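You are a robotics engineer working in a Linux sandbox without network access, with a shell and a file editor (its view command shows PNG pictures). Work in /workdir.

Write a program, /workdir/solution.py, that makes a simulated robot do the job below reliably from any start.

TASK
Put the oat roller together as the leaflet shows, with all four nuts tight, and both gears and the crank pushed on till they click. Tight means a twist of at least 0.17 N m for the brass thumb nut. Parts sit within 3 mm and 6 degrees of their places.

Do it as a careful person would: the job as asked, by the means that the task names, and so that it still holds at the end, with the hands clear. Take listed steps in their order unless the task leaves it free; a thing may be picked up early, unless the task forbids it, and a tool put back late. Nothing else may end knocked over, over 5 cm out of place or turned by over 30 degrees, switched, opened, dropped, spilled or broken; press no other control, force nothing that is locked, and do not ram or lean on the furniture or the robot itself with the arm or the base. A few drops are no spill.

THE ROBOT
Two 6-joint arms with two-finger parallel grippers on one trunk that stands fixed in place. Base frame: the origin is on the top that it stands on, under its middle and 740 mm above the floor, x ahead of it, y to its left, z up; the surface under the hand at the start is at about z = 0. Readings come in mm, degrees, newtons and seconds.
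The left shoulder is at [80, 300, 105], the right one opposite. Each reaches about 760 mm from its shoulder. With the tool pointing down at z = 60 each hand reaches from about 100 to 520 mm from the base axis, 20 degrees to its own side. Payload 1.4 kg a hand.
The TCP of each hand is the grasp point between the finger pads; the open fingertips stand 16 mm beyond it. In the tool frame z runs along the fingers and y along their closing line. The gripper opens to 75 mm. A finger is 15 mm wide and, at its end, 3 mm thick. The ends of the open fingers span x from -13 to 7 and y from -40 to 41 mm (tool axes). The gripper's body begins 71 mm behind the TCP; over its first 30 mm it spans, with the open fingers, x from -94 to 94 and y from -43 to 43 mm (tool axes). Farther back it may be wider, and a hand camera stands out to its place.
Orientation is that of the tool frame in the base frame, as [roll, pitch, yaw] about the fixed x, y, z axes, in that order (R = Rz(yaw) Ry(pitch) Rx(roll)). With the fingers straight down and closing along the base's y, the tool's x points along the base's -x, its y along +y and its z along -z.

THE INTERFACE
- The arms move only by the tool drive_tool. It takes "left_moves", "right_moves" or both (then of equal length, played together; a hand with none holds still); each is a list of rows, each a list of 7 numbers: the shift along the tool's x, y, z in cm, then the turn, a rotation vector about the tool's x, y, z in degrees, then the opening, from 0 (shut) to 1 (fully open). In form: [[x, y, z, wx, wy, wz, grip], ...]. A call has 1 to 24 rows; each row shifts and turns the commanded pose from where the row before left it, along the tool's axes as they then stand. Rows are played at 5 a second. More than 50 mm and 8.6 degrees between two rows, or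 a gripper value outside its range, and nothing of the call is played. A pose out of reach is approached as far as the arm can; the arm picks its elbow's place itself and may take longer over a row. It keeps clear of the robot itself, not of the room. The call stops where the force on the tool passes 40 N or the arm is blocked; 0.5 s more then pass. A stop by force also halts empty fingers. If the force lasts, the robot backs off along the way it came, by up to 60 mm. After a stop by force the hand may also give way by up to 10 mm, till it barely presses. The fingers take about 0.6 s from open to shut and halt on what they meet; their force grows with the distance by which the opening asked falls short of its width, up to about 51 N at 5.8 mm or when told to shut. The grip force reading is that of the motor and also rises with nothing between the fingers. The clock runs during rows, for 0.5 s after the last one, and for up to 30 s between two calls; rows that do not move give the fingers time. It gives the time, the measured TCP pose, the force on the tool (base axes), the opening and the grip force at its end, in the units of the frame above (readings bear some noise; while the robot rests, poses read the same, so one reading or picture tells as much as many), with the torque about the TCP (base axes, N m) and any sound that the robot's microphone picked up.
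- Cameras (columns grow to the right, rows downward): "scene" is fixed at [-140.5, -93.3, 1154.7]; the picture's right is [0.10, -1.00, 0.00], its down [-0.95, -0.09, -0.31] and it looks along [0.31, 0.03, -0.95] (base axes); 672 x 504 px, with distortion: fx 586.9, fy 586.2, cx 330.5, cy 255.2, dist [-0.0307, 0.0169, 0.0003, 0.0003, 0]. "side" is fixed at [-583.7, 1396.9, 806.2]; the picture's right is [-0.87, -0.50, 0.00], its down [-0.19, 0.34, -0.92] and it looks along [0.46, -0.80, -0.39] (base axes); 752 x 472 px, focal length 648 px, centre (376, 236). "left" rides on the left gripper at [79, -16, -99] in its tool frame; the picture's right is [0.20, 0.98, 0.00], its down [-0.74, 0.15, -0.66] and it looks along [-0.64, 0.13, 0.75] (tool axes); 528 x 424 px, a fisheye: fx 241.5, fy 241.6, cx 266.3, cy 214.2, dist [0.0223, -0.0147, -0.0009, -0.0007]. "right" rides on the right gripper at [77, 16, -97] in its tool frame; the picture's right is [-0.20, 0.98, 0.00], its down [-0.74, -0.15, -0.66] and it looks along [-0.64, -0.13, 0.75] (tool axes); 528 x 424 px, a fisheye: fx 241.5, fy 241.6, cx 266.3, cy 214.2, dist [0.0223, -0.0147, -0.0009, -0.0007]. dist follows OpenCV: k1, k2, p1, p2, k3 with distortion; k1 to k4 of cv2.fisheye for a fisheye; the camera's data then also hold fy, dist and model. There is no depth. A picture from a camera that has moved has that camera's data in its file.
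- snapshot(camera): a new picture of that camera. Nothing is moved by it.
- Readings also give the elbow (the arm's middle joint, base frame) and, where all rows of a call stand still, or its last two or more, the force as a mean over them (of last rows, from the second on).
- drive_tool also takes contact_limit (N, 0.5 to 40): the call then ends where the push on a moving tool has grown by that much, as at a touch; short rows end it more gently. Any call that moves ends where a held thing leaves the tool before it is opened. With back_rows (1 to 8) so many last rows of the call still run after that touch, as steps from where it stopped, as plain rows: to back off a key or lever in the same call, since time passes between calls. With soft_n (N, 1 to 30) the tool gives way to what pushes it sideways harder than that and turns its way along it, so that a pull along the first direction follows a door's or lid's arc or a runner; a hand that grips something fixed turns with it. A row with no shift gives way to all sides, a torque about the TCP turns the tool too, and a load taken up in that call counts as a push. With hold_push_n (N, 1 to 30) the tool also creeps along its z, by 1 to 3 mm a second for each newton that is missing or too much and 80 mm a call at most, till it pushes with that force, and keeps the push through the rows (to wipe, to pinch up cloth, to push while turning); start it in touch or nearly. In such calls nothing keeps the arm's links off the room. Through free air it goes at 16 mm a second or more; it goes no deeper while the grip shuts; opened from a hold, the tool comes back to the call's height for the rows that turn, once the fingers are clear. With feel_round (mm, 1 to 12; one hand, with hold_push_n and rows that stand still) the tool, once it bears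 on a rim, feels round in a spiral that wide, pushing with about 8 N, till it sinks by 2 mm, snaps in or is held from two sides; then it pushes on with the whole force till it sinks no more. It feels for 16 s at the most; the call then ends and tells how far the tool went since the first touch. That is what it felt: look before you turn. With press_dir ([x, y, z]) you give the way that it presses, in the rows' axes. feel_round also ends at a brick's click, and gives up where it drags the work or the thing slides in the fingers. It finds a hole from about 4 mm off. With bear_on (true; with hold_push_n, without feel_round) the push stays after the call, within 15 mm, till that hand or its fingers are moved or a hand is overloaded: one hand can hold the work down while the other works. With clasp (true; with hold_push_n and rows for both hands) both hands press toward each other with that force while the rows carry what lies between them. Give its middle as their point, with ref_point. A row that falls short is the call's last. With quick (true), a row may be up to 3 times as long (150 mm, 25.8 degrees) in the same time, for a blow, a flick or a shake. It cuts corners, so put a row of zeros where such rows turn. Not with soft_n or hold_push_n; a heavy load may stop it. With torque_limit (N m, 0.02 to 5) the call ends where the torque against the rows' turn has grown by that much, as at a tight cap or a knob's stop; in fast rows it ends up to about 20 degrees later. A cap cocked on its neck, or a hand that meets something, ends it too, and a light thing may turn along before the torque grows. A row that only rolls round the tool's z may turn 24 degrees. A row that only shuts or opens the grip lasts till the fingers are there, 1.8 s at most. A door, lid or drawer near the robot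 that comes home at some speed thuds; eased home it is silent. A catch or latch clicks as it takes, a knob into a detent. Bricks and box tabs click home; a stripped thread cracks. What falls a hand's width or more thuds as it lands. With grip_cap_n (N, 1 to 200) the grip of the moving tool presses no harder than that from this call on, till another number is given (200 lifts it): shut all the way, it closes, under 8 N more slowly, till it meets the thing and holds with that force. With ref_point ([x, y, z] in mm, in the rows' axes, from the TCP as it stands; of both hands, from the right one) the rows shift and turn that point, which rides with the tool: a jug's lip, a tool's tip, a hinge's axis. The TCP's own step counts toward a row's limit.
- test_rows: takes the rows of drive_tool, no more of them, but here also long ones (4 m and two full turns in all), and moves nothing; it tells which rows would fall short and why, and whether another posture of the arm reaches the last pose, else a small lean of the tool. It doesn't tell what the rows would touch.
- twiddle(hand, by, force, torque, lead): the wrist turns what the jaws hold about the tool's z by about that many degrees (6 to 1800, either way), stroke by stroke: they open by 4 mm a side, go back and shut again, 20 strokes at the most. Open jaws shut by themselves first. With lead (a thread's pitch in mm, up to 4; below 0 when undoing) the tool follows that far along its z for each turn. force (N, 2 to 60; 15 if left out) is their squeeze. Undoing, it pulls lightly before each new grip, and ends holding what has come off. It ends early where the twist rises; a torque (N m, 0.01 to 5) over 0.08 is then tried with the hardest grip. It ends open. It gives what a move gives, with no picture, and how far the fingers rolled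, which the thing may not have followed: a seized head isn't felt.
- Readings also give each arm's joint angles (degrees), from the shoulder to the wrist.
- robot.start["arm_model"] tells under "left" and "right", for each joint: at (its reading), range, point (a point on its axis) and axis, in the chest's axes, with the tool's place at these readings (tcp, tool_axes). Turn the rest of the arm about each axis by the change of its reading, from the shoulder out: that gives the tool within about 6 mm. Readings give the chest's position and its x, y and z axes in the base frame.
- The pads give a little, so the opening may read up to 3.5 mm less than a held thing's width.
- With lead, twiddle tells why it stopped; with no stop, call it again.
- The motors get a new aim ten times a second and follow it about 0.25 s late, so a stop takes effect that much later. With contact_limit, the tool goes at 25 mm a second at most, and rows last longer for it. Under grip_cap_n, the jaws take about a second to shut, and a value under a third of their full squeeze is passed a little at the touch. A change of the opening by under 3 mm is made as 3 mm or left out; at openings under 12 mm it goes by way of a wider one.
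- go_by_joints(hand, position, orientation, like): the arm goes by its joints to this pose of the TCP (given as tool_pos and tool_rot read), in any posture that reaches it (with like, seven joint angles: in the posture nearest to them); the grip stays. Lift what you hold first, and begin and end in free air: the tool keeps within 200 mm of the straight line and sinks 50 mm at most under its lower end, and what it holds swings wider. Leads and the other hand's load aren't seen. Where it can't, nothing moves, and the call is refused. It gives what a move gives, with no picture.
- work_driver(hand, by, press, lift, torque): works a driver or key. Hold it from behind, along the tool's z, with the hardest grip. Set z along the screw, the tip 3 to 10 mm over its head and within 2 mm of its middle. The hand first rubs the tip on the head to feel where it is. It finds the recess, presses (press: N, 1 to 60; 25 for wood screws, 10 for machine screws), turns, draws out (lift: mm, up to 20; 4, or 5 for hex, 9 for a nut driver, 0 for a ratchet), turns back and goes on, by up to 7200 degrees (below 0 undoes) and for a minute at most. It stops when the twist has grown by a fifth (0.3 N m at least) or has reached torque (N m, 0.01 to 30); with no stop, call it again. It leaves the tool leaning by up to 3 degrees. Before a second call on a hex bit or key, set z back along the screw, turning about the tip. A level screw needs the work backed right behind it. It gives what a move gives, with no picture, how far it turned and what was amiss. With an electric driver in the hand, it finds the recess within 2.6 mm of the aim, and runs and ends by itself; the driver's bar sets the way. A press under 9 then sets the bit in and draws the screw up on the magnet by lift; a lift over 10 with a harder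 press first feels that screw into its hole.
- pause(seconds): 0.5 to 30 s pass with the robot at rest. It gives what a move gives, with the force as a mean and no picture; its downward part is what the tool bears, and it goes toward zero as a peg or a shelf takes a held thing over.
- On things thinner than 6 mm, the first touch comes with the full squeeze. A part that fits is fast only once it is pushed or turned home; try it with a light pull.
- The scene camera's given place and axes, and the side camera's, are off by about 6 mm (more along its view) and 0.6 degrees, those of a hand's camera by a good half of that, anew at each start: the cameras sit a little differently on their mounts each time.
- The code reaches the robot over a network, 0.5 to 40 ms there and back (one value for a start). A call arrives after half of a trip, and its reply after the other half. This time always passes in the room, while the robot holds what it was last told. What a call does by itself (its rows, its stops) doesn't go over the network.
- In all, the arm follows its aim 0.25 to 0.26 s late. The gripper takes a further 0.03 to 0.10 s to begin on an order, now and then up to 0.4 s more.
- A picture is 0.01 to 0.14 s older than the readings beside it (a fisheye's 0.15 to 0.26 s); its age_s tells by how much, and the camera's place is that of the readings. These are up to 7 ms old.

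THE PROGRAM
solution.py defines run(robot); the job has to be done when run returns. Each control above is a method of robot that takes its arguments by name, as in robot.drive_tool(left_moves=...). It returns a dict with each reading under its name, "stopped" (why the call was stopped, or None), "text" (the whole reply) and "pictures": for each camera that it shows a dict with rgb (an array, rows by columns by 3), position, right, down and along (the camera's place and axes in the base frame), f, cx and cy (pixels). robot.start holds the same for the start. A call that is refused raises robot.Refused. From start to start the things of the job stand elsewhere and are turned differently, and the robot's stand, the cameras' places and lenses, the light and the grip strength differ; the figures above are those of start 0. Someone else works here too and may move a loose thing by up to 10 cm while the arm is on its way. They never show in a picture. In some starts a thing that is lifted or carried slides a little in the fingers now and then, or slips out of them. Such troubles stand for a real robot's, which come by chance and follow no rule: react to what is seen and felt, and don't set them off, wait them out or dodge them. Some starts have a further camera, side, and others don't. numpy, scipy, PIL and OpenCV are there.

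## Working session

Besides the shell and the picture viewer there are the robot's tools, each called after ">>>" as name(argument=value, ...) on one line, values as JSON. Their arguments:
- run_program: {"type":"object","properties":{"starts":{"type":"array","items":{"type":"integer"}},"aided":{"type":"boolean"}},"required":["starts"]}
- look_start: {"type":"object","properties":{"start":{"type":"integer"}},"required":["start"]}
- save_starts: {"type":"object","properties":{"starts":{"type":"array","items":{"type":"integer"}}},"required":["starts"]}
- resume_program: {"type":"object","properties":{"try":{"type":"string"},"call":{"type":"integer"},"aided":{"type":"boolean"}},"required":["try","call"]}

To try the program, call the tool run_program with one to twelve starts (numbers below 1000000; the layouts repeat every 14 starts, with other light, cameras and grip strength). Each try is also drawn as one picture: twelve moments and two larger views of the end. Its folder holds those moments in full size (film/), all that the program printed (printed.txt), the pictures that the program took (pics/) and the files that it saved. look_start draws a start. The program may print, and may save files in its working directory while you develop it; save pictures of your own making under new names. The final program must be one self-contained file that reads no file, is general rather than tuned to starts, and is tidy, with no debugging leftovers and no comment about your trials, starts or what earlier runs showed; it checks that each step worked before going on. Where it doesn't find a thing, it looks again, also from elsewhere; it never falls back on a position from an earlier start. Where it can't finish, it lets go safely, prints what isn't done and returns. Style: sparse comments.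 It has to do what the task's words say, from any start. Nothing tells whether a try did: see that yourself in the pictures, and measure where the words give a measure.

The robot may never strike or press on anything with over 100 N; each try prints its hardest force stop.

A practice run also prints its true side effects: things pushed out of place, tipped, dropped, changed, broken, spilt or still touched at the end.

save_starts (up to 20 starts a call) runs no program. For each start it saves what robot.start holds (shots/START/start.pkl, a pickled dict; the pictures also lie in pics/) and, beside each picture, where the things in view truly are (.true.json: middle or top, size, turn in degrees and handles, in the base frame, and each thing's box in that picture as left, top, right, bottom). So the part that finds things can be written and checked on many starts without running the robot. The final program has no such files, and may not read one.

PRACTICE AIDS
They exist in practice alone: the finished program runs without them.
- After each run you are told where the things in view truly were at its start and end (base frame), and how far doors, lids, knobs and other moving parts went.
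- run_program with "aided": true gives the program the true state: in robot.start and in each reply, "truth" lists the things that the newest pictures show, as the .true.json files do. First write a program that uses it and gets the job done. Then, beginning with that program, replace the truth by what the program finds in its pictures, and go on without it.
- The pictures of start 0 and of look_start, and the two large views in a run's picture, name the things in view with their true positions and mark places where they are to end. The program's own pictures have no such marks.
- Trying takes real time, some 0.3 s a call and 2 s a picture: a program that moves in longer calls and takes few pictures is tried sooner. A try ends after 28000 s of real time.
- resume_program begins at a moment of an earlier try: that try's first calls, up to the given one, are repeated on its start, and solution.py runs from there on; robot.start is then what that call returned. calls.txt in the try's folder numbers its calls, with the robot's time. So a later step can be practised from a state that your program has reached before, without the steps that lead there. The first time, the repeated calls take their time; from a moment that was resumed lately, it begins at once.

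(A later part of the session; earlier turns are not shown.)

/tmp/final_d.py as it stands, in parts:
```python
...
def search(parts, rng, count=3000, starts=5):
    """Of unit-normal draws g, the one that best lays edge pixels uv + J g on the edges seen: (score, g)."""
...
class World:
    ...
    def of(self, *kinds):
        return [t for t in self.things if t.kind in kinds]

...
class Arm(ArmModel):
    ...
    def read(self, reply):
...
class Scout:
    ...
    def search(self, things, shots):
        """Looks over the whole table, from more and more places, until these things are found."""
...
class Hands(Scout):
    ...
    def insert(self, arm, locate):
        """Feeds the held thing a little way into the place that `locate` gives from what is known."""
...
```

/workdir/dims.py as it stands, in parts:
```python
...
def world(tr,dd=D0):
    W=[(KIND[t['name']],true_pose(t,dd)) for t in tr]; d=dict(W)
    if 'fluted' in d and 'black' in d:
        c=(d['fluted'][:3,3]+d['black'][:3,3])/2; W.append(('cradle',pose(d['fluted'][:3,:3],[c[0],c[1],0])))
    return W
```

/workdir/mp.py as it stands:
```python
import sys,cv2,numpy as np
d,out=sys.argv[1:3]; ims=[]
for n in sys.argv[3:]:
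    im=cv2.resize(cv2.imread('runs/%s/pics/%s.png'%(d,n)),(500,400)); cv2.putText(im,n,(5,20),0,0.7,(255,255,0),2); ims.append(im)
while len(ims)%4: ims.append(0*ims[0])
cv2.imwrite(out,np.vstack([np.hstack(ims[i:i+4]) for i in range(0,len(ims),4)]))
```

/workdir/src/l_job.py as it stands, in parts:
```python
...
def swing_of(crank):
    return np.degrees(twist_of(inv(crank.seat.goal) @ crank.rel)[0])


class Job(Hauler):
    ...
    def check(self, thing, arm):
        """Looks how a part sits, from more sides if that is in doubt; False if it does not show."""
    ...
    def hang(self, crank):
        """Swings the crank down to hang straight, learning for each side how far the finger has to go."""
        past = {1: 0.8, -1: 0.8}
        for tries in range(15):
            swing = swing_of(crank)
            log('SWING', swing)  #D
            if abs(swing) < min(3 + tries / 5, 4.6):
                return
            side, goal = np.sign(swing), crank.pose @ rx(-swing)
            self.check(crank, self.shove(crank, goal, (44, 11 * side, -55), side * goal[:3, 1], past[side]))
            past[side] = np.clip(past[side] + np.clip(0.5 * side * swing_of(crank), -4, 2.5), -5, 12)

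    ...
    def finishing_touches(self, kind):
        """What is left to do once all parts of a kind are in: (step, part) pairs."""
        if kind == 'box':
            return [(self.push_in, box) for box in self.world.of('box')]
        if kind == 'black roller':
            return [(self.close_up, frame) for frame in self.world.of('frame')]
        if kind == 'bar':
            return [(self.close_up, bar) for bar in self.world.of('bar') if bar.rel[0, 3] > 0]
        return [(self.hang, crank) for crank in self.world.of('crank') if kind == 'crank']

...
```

View /tmp/a.png

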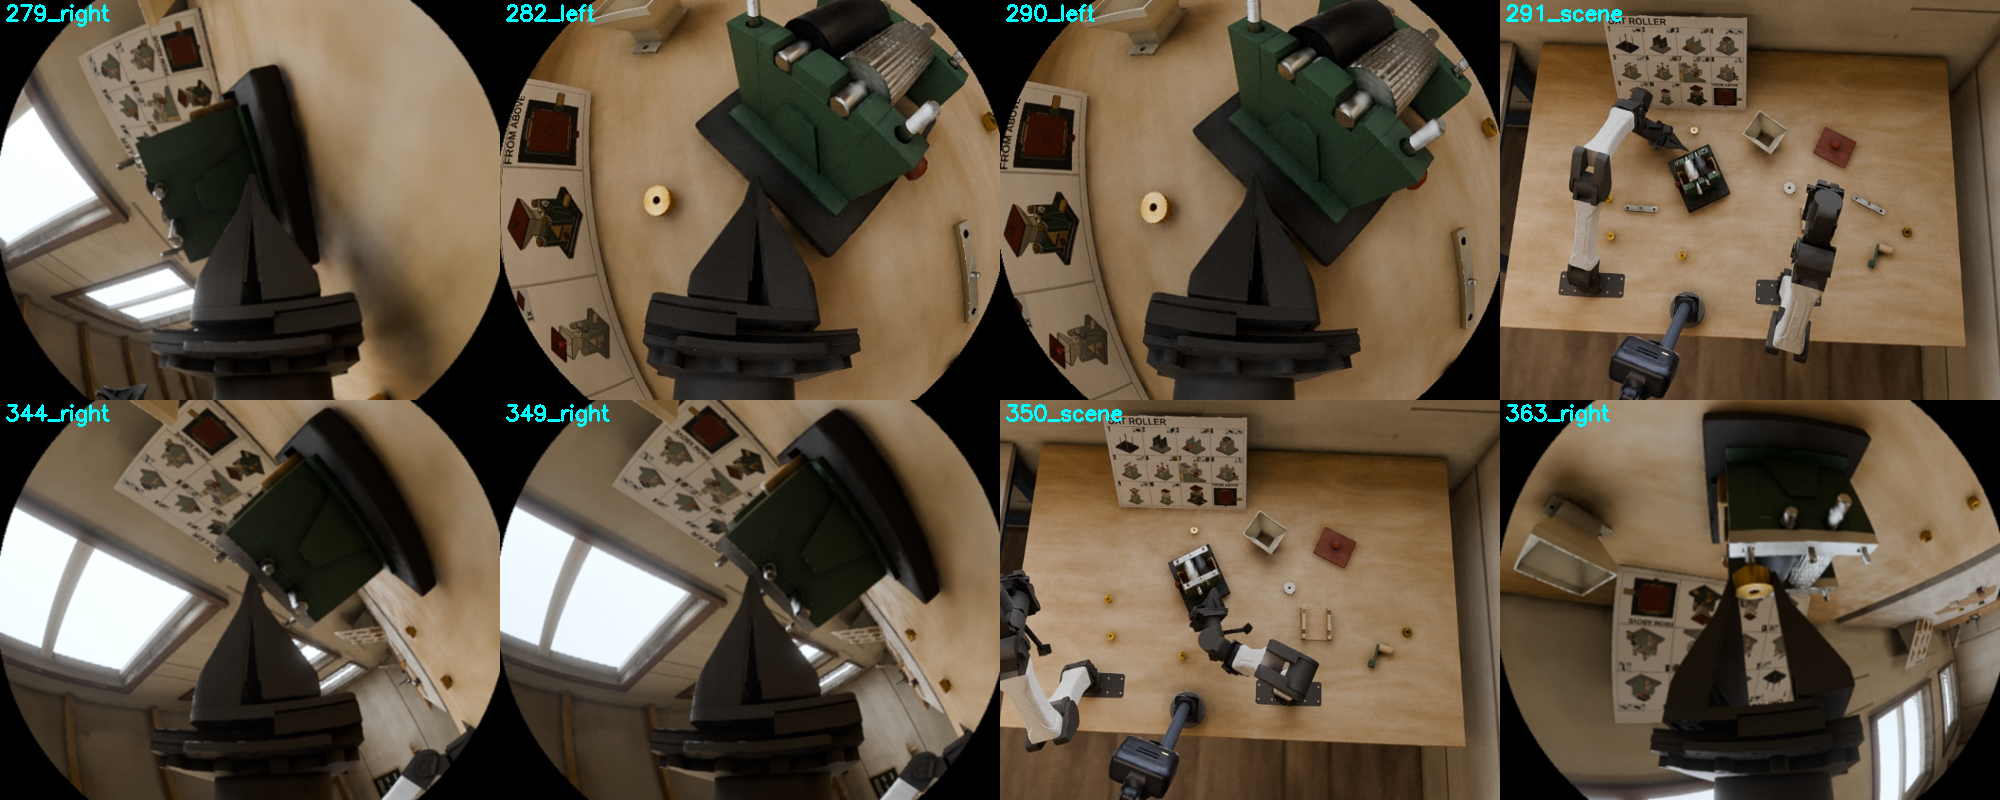

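```bash
cd /workdir; export OMP_NUM_THREADS=1 OPENBLAS_NUM_THREADS=1; (timeout 200 python3 fd.py 28 29 30 31 32 33 34 > /tmp/fd1.log 2>&1 &); (timeout 200 python3 fd.py 35 36 37 38 39 40 41 > /tmp/fd2.log 2>&1 &); python3 - <<'E'
import glob,re
for f in sorted(glob.glob('runs/03[4-7]_*/printed.txt'))[-22:]:
    L=open(f).read().split('\n'); out=[];cur=[]
    for l in L:
        if 'POISE' in l: cur=[]
        m=re.search(r'push (\d+) F (-?[\d.]+)',l)
        if m: cur.append('%s:%s'%m.groups())
        if 'STEP OK close_up' in l: out.append(' '.join(cur))
    print(f[5:18],' | '.join(out))
E
ls runs/040_start193/pics | grep png | grep -E '^1[0-9]{3}' | tr '\n' ' '; python3 mp.py 040_start193 /tmp/a.png $(ls runs/040_start193/pics | grep png | grep -E '^(99|1[0-9]{2})[0-9]_' | sed 's/.png//' | sort -n | head -20)
```

```text
036_start142/ 
036_start143/ 
036_start144/ 
036_start145/ 
036_start146/ 
036_start147/ 
036_start148/ 
036_start150/ 
036_start151/ 
036_start153/ 
037_start149/ 
037_start152/ 
037_start154/ 
037_start155/ 
037_start156/ 
037_start157/ 
037_start159/ 
037_start160/ 
037_start161/ 
037_start162/ 
037_start165/ 
037_start167/ 
1003_left.png 1005_left.png 1009_left.png 1010_scene.png 1013_right.png 1015_right.png 1019_right.png 1022_right.png 1024_right.png 1033_right.png 1043_right.png 1052_right.png 1057_right.png 1058_scene.png 1060_right.png 1062_right.png 1067_right.png 1069_right.png 1071_right.png 1076_right.png 1077_scene.png 1079_right.png 1081_right.png 1086_right.png 1088_right.png 1090_right.png 1095_right.png 1104_right.png 1113_right.png 
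```

View /tmp/a.png

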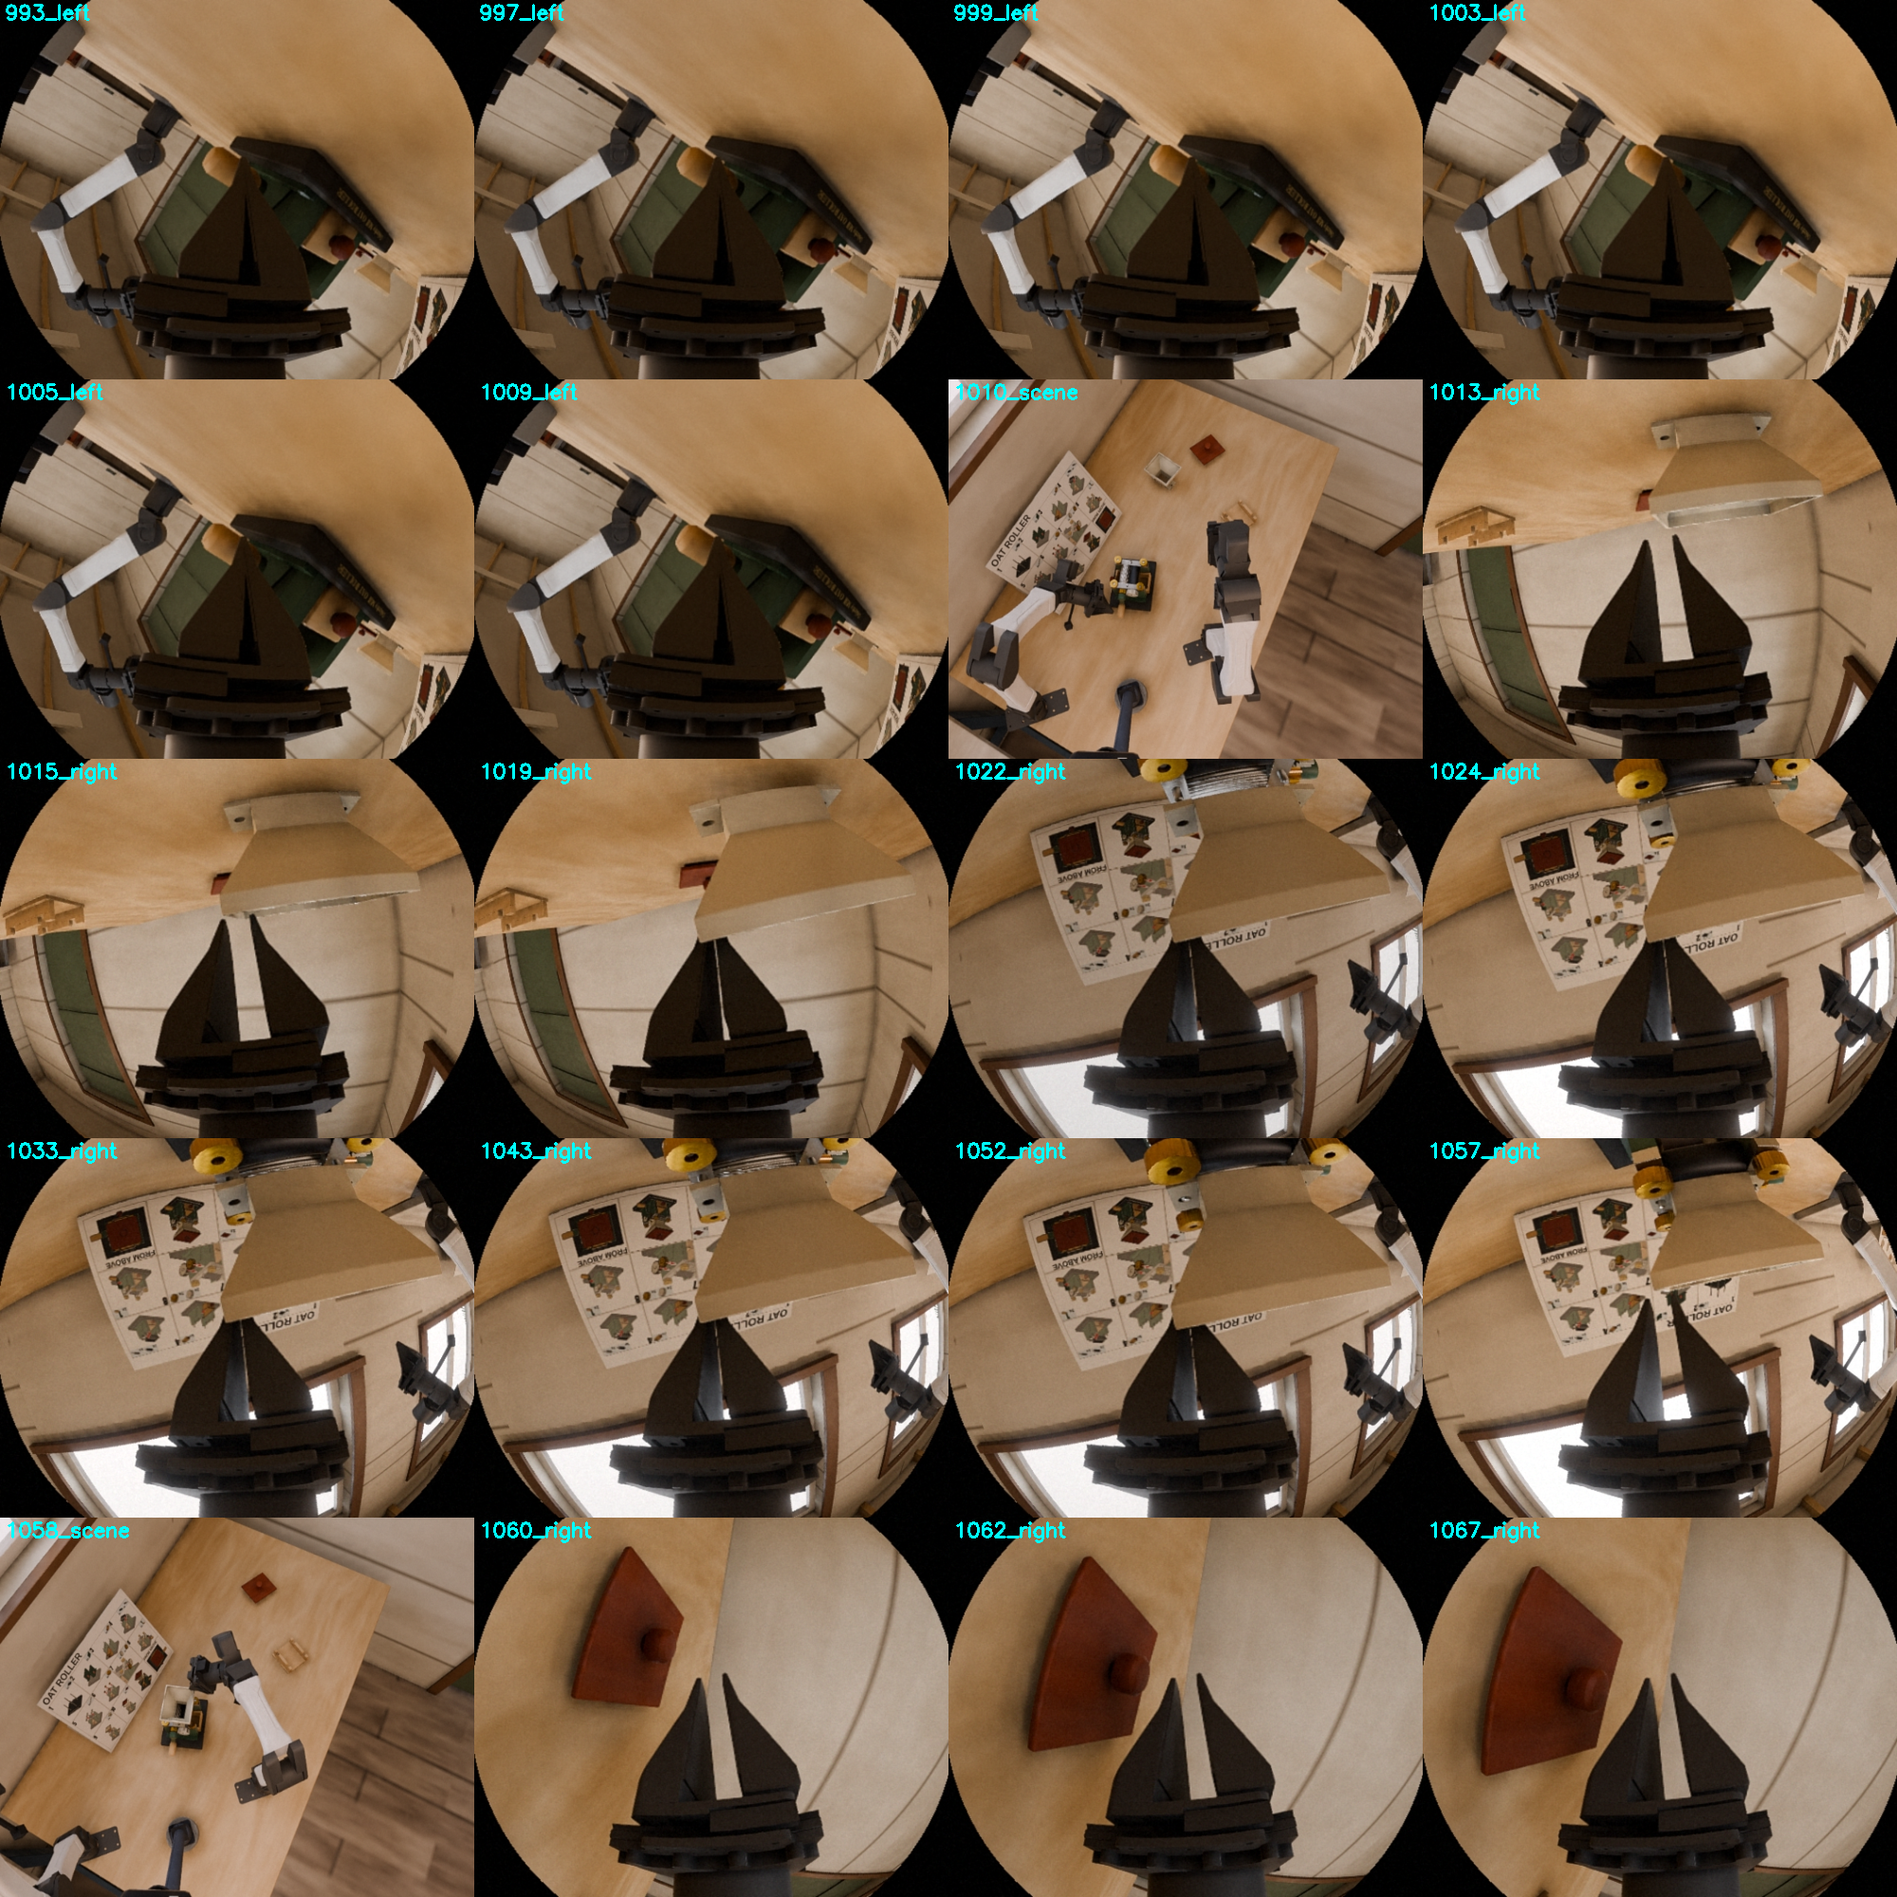

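```bash
cd /workdir; export OMP_NUM_THREADS=1 OPENBLAS_NUM_THREADS=1; python3 - <<'E'
import glob,re
n=0
for f in sorted(glob.glob('runs/0[23]*/printed.txt'))[::-1]:
    L=open(f).read().split('\n'); out=[];cur=[]
    for l in L:
        if 'POISE' in l: cur=[l.split('POISE')[1][:14]]
        m=re.search(r'push (\d+) F (-?[\d.]+)',l)
        if m: cur.append('%s:%s'%m.groups())
        if 'STEP OK close_up' in l: out.append(' '.join(cur))
    if out and n<22: n+=1; print(f[5:18],' | '.join(out))
E
python3 - <<'E'
import sys; sys.path.insert(0,'/workdir'); from ed import *
sub('l_job.py',"""        for tries in range(15):
            swing = swing_of(crank)
            log('SWING', swing)  #D
            if abs(swing) < min(3 + tries / 5, 4.6):
                return
""","""        for tries in range(12):
            limit = min(3 + tries / 5, 4.4)
            if abs(swing_of(crank)) < limit:
                self.check(crank, None)
                if abs(swing_of(crank)) < max(limit, 4):
                    return
            swing = swing_of(crank)
            log('SWING', swing)  #D
""")
sub('l_job.py',"for crank in self.world.of('crank') if kind == 'crank']","for crank in self.world.of('crank') if kind == 'crank' or kind == 'lid' and abs(swing_of(crank)) > 5]")
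E
cat /tmp/fd1.log /tmp/fd2.log | grep all | cut -c1-250
```

```text
(no output)
```

```bash
cd /workdir; export OMP_NUM_THREADS=1 OPENBLAS_NUM_THREADS=1; cat /tmp/fd1.log /tmp/fd2.log | cut -c1-250; tail -5 fd.py; grep -l "POISE" runs/*/printed.txt | tail -5; f=$(grep -l "POISE" runs/*/printed.txt | tail -1); grep -n "POISE\|push \|STEP OK" $f | cut -c1-150 | sed -n 1,40p
```

```text
28 scene 14s bas:5/0 lea:533,154,0 lid:5/0 hop:6/0 fra:3/0 fra:5/0 cra:4/0 flu:4/0 bla:4/0 box:7/0 cra:3/0 bar:6/0 bar:6/0 whi:4/0 bra:4/0 nut:3/0 nut:111/0 nut:8/0 nut:6/0 SURE bas 0.05 fra 0.77 fra 0.56 cra 0.46 box 0.38
35 scene 14s bas:4/1 lea:455,208,44 lid:1/0 hop:4/0 fra:6/1 fra:4/1 cra:3/1 flu:3/1 bla:3/1 box:5/1 cra:2/0 bar:-- bar:7/0 whi:3/0 bra:2/0 nut:7/0 nut:5/0 nut:225/0 nut:4/0 SURE bas 0.00 fra 0.51 fra 0.32 cra 0.45 box 0.17
    return W,shots,L1,L
if __name__=='__main__':
    out={}
    for n in map(int,sys.argv[1:]):
        W,shots,L1,L=survey(n); out[n]=(L1,L,[(t.kind,t.pose,t.lost) for t in W.things]); pickle.dump(out[n],open('/tmp/fd%d.pkl'%n,'wb'))
```

```bash
cd /workdir; ls runs/034_*/ | head -12; python3 - <<'E'
import glob,re
n=0
for f in sorted(glob.glob('runs/0[23]*/log*.txt'))[::-1]:
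    L=open(f).read().split('\n'); out=[];cur=[]
    for l in L:
        if 'POISE' in l: cur=[l.split('POISE')[1][:11]]
        m=re.search(r'push (\d+) F (-?[\d.]+)',l)
        if m: cur.append('%s:%s'%m.groups())
        if 'STEP OK close_up' in l: out.append(' '.join(cur))
    if out and n<25: n+=1; print(f[5:18],' | '.join(out))
E
cat /tmp/fd1.log /tmp/fd2.log | grep all | cut -c1-250
```

```text
calls.txt
film
film.png
log.txt
ov
pics
printed.txt
shots_14.pkl
shots_22.pkl
shots_34.pkl
solution.py
036_start153/  left 3.631 7:1.1 12:9.6 |  right 1.46 7:7.5 12:14.7 |  right 1.22 7:7.2 12:7.7 18:14.7
036_start151/  left 1.164 7:9.8 12:12.6 |  right 3.06 7:7.4 12:10.6 18:15.4 |  left 1.124 7:4.7 12:9.2 18:13.7
036_start150/  right 1.56 7:6.9 12:14.2 |  left 3.269 7:5.7 12:9.0 18:9.9 |  left 1.506 7:7.0 12:11.2
036_start148/  right 1.31 7:7.0 12:10.1 18:14.2 |  right 3.98 7:4.6 12:5.3 18:16.1 |  right 1.30 7:3.1 12:8.1 18:8.6 25:16.8
036_start147/  left 2.669 7:5.0 12:9.9 |  right 1.73 7:14.3 |  left 1.704 7:4.3 12:7.5 18:13.7
036_start146/  left 3.776 7:3.4 12:13.3 |  right 1.37 7:6.6 12:12.5 |  right 1.26 7:4.0 12:6.9 18:12.9
036_start145/  left 3.026 7:4.1 12:8.0 18:15.4 |  right 1.37 7:6.1 12:11.5 |  right 1.19 7:5.7 12:8.5 18:11.3
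036_start144/  right 1.46 7:9.6 12:17.1 |  left 2.956 7:0.3 12:8.7 18:13.8 |  right 1.44 7:12.1
036_start143/  right 1.41 7:10.2 12:12.0 |  left 2.950 7:4.7 12:5.6 18:10.9 |  right 1.34 7:16.0
036_start142/  left 1.951 7:0.6 12:7.9 18:13.3 |  right 1.76 7:6.4 12:9.0 18:17.1 |  right 1.80 7:6.0 12:9.7 18:18.0
036_start141/  left 3.056 7:10.8 12:13.4 |  right 1.30 7:5.9 12:11.0 |  right 1.12 7:4.5 12:9.2 18:12.4
036_start140/  left 3.115 7:5.5 12:8.8 18:11.4 |  right 1.38 7:14.3 |  right 1.27 7:8.7 12:15.8
033_start134/  right 1.38 7:9.2 12:14.0 |  left 3.867 7:0.0 12:9.3 18:10.3 |  right 1.32 7:7.8 12:13.0
033_start131/  left 1.605 7:3.8 12:10.0 18:13.9 |  right 2.41 7:5.0 12:10.5 18:17.1 |  right 1.99 7:10.4 12:16.7
033_start129/  right 1.22 7:12.4 |  left 4.238 7:5.5 12:10.4 |  right 1.18 7:5.9 12:10.7 18:19.8
033_start125/  left 1.527 7:3.5 12:4.5 18:11.7 |  left 3.318 7:1.3 12:5.2 18:12.4 |  right 1.29 7:11.3
033_start124/  left 2.745 7:6.6 12:9.2 18:15.9 |  right 2.09 7:6.6 12:11.8 |  right 1.89 7:5.9 12:8.9 18:15.4
033_start123/  left 4.273 7:-0.2 12:6.4 |  left 1.703 7:5.5 12:10.0 18:14.5 |  left 1.865 7:6.1 12:10.9 18:16.2
033_start122/  left 3.129 7:4.4 12:3.2 |  left 1.496 7:3.7 12:9.5 18:13.5 |  left 1.546 7:5.6 12:9.3 18:15.3
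033_start121/  left 2.745 7:3.0 12:9.5 |  right 1.63 7:11.8 |  right 1.67 7:13.6
033_start118/  left 5.875 7:5.6 12:8.7 |  left 1.520 7:9.3 12:12.5 |  left 1.358 7:6.0 12:9.7 18:15.4
028_start120/  right 1.53 7:11.2 |  left 3.547 7:4.5 12:9.1 |  right 1.60 7:7.1 12:10.3 18:18.4
028_start119/  left 2.702 7:2.4 12:4.7 |  right 1.79 7:13.9 |  right 1.73 7:6.1 12:11.1
028_start117/  right 1.70 7:8.7 12:12.3 |  left 2.437 7:5.6 12:6.8 18:12.7 |  left 1.580 7:6.4 12:9.9 18:14.4
028_start116/  right 1.45 7:8.0 12:10.3 18:22.6 |  left 2.925 7:4.2 12:7.5 18:15.3 |  right 1.42 7:14.7
28 all   16s bas:5/0 lea:534,154,0 lid:4/1 hop:6/0 fra:4/0 fra:4/0 cra:3/0 flu:3/0 bla:4/0 box:6/1 cra:2/1 bar:6/1 bar:5/0 whi:3/0 bra:4/0 nut:6/0 nut:4/0 nut:112/0 nut:6/0 SURE bas 0.48 fra 0.68 fra 0.67 cra 0.52 box 0.44
35 all   16s bas:3/0 lea:457,206,45 lid:2/0 hop:5/0 fra:4/1 fra:4/0 cra:4/0 flu:4/0 bla:5/0 box:4/1 cra:2/1 bar:2/1 bar:5/1 whi:3/0 bra:4/0 nut:4/0 nut:228/0 nut:4/0 nut:3/0 SURE bas 0.40 fra 0.59 fra 0.65 cra 0.49 box 0.57
```

```bash
cd /workdir; export OMP_NUM_THREADS=1 OPENBLAS_NUM_THREADS=1; pkill -f "fd.py 35"; python3 - <<'E'
import sys; sys.path.insert(0,'/workdir'); from ed import *
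sub('l_job.py',"""            return [(self.close_up, bar) for bar in self.world.of('bar') if bar.rel[0, 3] > 0]
""","""            return [(self.close_up, part) for part in self.world.of('frame', 'bar') if (part.rel[0, 3] > 0) == (part.kind == 'bar')]
""")
E
grep -n "def of" -A3 src/e_world.py; timeout 150 python3 mock.py 3 > /tmp/m3.log 2>&1; grep "STEP OK close_up\|STEP OK hang\|SWING\|TROUBLE\|Error" /tmp/m3.log | cut -c1-150; tail -2 /tmp/m3.log; cat /tmp/fd1.log /tmp/fd2.log | grep all | cut -c1-200; sh fin.sh
```

```text
168:    def of(self, *kinds):
169-        return [t for t in self.things if t.kind in kinds]
170-
171-    @property
150 41.8 STEP OK close_up ['frame'] clock None
157 42.6 STEP OK close_up ['frame'] clock None
189 45.5 STEP OK close_up ['frame'] clock None
195 47.1 STEP OK close_up ['bar'] clock None
392 63.2 SWING 14.999999897513094
398 64.1 STEP OK hang ['crank'] clock None
424 66.0 STEP OK fit ['lid'] clock None
DONE pics 180 rows 4083 calls 424 cpu 66
28 all   16s bas:5/0 lea:534,154,0 lid:4/1 hop:6/0 fra:4/0 fra:4/0 cra:3/0 flu:3/0 bla:4/0 box:6/1 cra:2/1 bar:6/1 bar:5/0 whi:3/0 bra:4/0 nut:6/0 nut:4/0 nut:112/0 nut:6/0 SURE bas 0.48 fra 0.68 fra 
29 all   19s bas:17/0 lea:722,193,-40 lid:18/0 hop:18/0 fra:17/0 fra:17/1 cra:17/1 flu:17/1 bla:18/1 box:19/1 cra:16/1 bar:17/0 bar:16/0 whi:19/0 bra:17/0 nut:52/0 nut:21/0 nut:18/0 nut:17/0 SURE bas 
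30 all   20s bas:2/0 lea:571,-73,-4 lid:5/1 hop:7/2 fra:2/0 fra:4/0 cra:5/0 flu:5/0 bla:5/0 box:4/1 cra:5/1 bar:1/0 bar:4/0 whi:6/0 bra:4/0 nut:3/0 nut:172/0 nut:3/0 nut:2/0 SURE bas 0.13 fra 0.53 fra
Traceback (most recent call last):
35 all   16s bas:3/0 lea:457,206,45 lid:2/0 hop:5/0 fra:4/1 fra:4/0 cra:4/0 flu:4/0 bla:5/0 box:4/1 cra:2/1 bar:2/1 bar:5/1 whi:3/0 bra:4/0 nut:4/0 nut:228/0 nut:4/0 nut:3/0 SURE bas 0.40 fra 0.59 fra
lines 3333 longest 163 unused: ['run']
undefined: set()
unused local camera_at {'q'}
unused local candidates {'layer'}
write-only attrs {'key'}
```

```bash
cd /workdir; grep -A12 Traceback /tmp/fd1.log /tmp/fd2.log | cut -c1-200; ls runs/021_start*/shots.pkl; pkill -f fd.py; cp solution.py /tmp/final_e.py; rm -rf /tmp/src_r11; cp -r src /tmp/src_r11; diff /tmp/final_d.py /tmp/final_e.py
```

```text
/tmp/fd1.log:Traceback (most recent call last):
/tmp/fd1.log-  File "/workdir/fd.py", line 33, in <module>
/tmp/fd1.log-    W,shots,L1,L=survey(n); out[n]=(L1,L,[(t.kind,t.pose,t.lost) for t in W.things]); pickle.dump(out[n],open('/tmp/fd%d.pkl'%n,'wb'))
/tmp/fd1.log-                 ~~~~~~^^^
/tmp/fd1.log-  File "/workdir/fd.py", line 14, in survey
/tmp/fd1.log-    S=pickle.load(open('runs/021_start%d/shots.pkl'%n,'rb')); W=World(); arms=[ArmModel(W,s) for s in('left','right')]; eye=FixedEye(W,S[0]['pic']); TR=layout_truth(n); shots=[]; L=[]
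/tmp/fd1.log-                  ~~~~^^^^^^^^^^^^^^^^^^^^^^^^^^^^^^^^^^^^^
/tmp/fd1.log-FileNotFoundError: [Errno 2] No such file or directory: 'runs/021_start31/shots.pkl'
runs/021_start28/shots.pkl
runs/021_start29/shots.pkl
runs/021_start30/shots.pkl
runs/021_start33/shots.pkl
runs/021_start34/shots.pkl
runs/021_start35/shots.pkl
runs/021_start36/shots.pkl
runs/021_start37/shots.pkl
runs/021_start38/shots.pkl
runs/021_start39/shots.pkl
runs/021_start40/shots.pkl
runs/021_start41/shots.pkl
1374a1375
> MORE_CANDIDATES = {'brass gear': 4, 'bar': 14, 'frame': 3, 'box': 3, 'hopper': 3, 'crank': 3}
1707a1709
>                     doubt += 3 * max(0.7 - match, 0) * (kind == 'bar')  # any straight edge matches half of a bar
1717c1719
<             count = len(wanted) + 4 + 4 * (kind == 'brass gear') + 10 * (fallen and kind not in RIVALS)
---
>             count = len(wanted) + 4 + MORE_CANDIDATES.get(kind, 0) + 10 * (fallen and kind not in RIVALS)
3106a3109,3110
>             if kind == 'nut' and thing.clicked and (aside >= 5 or tries > 2):
>                 return
3151c3155,3160
<         for tries in range(9):
---
>         for tries in range(12):
>             limit = min(3 + tries / 5, 4.4)
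>             if abs(swing_of(crank)) < limit:
>                 self.check(crank, None)
>                 if abs(swing_of(crank)) < max(limit, 4):
>                     return
3153,3154d3161
<             if abs(swing) < 3 + tries / 5:
<                 return
3290,3291c3297,3298
<             return [(self.close_up, bar) for bar in self.world.of('bar') if bar.rel[0, 3] > 0]
<         return [(self.hang, crank) for crank in self.world.of('crank') if kind == 'crank']
---
>             return [(self.close_up, part) for part in self.world.of('frame', 'bar') if (part.rel[0, 3] > 0) == (part.kind == 'bar')]
>         return [(self.hang, crank) for crank in self.world.of('crank') if kind == 'crank' or kind == 'lid' and abs(swing_of(crank)) > 5]
```

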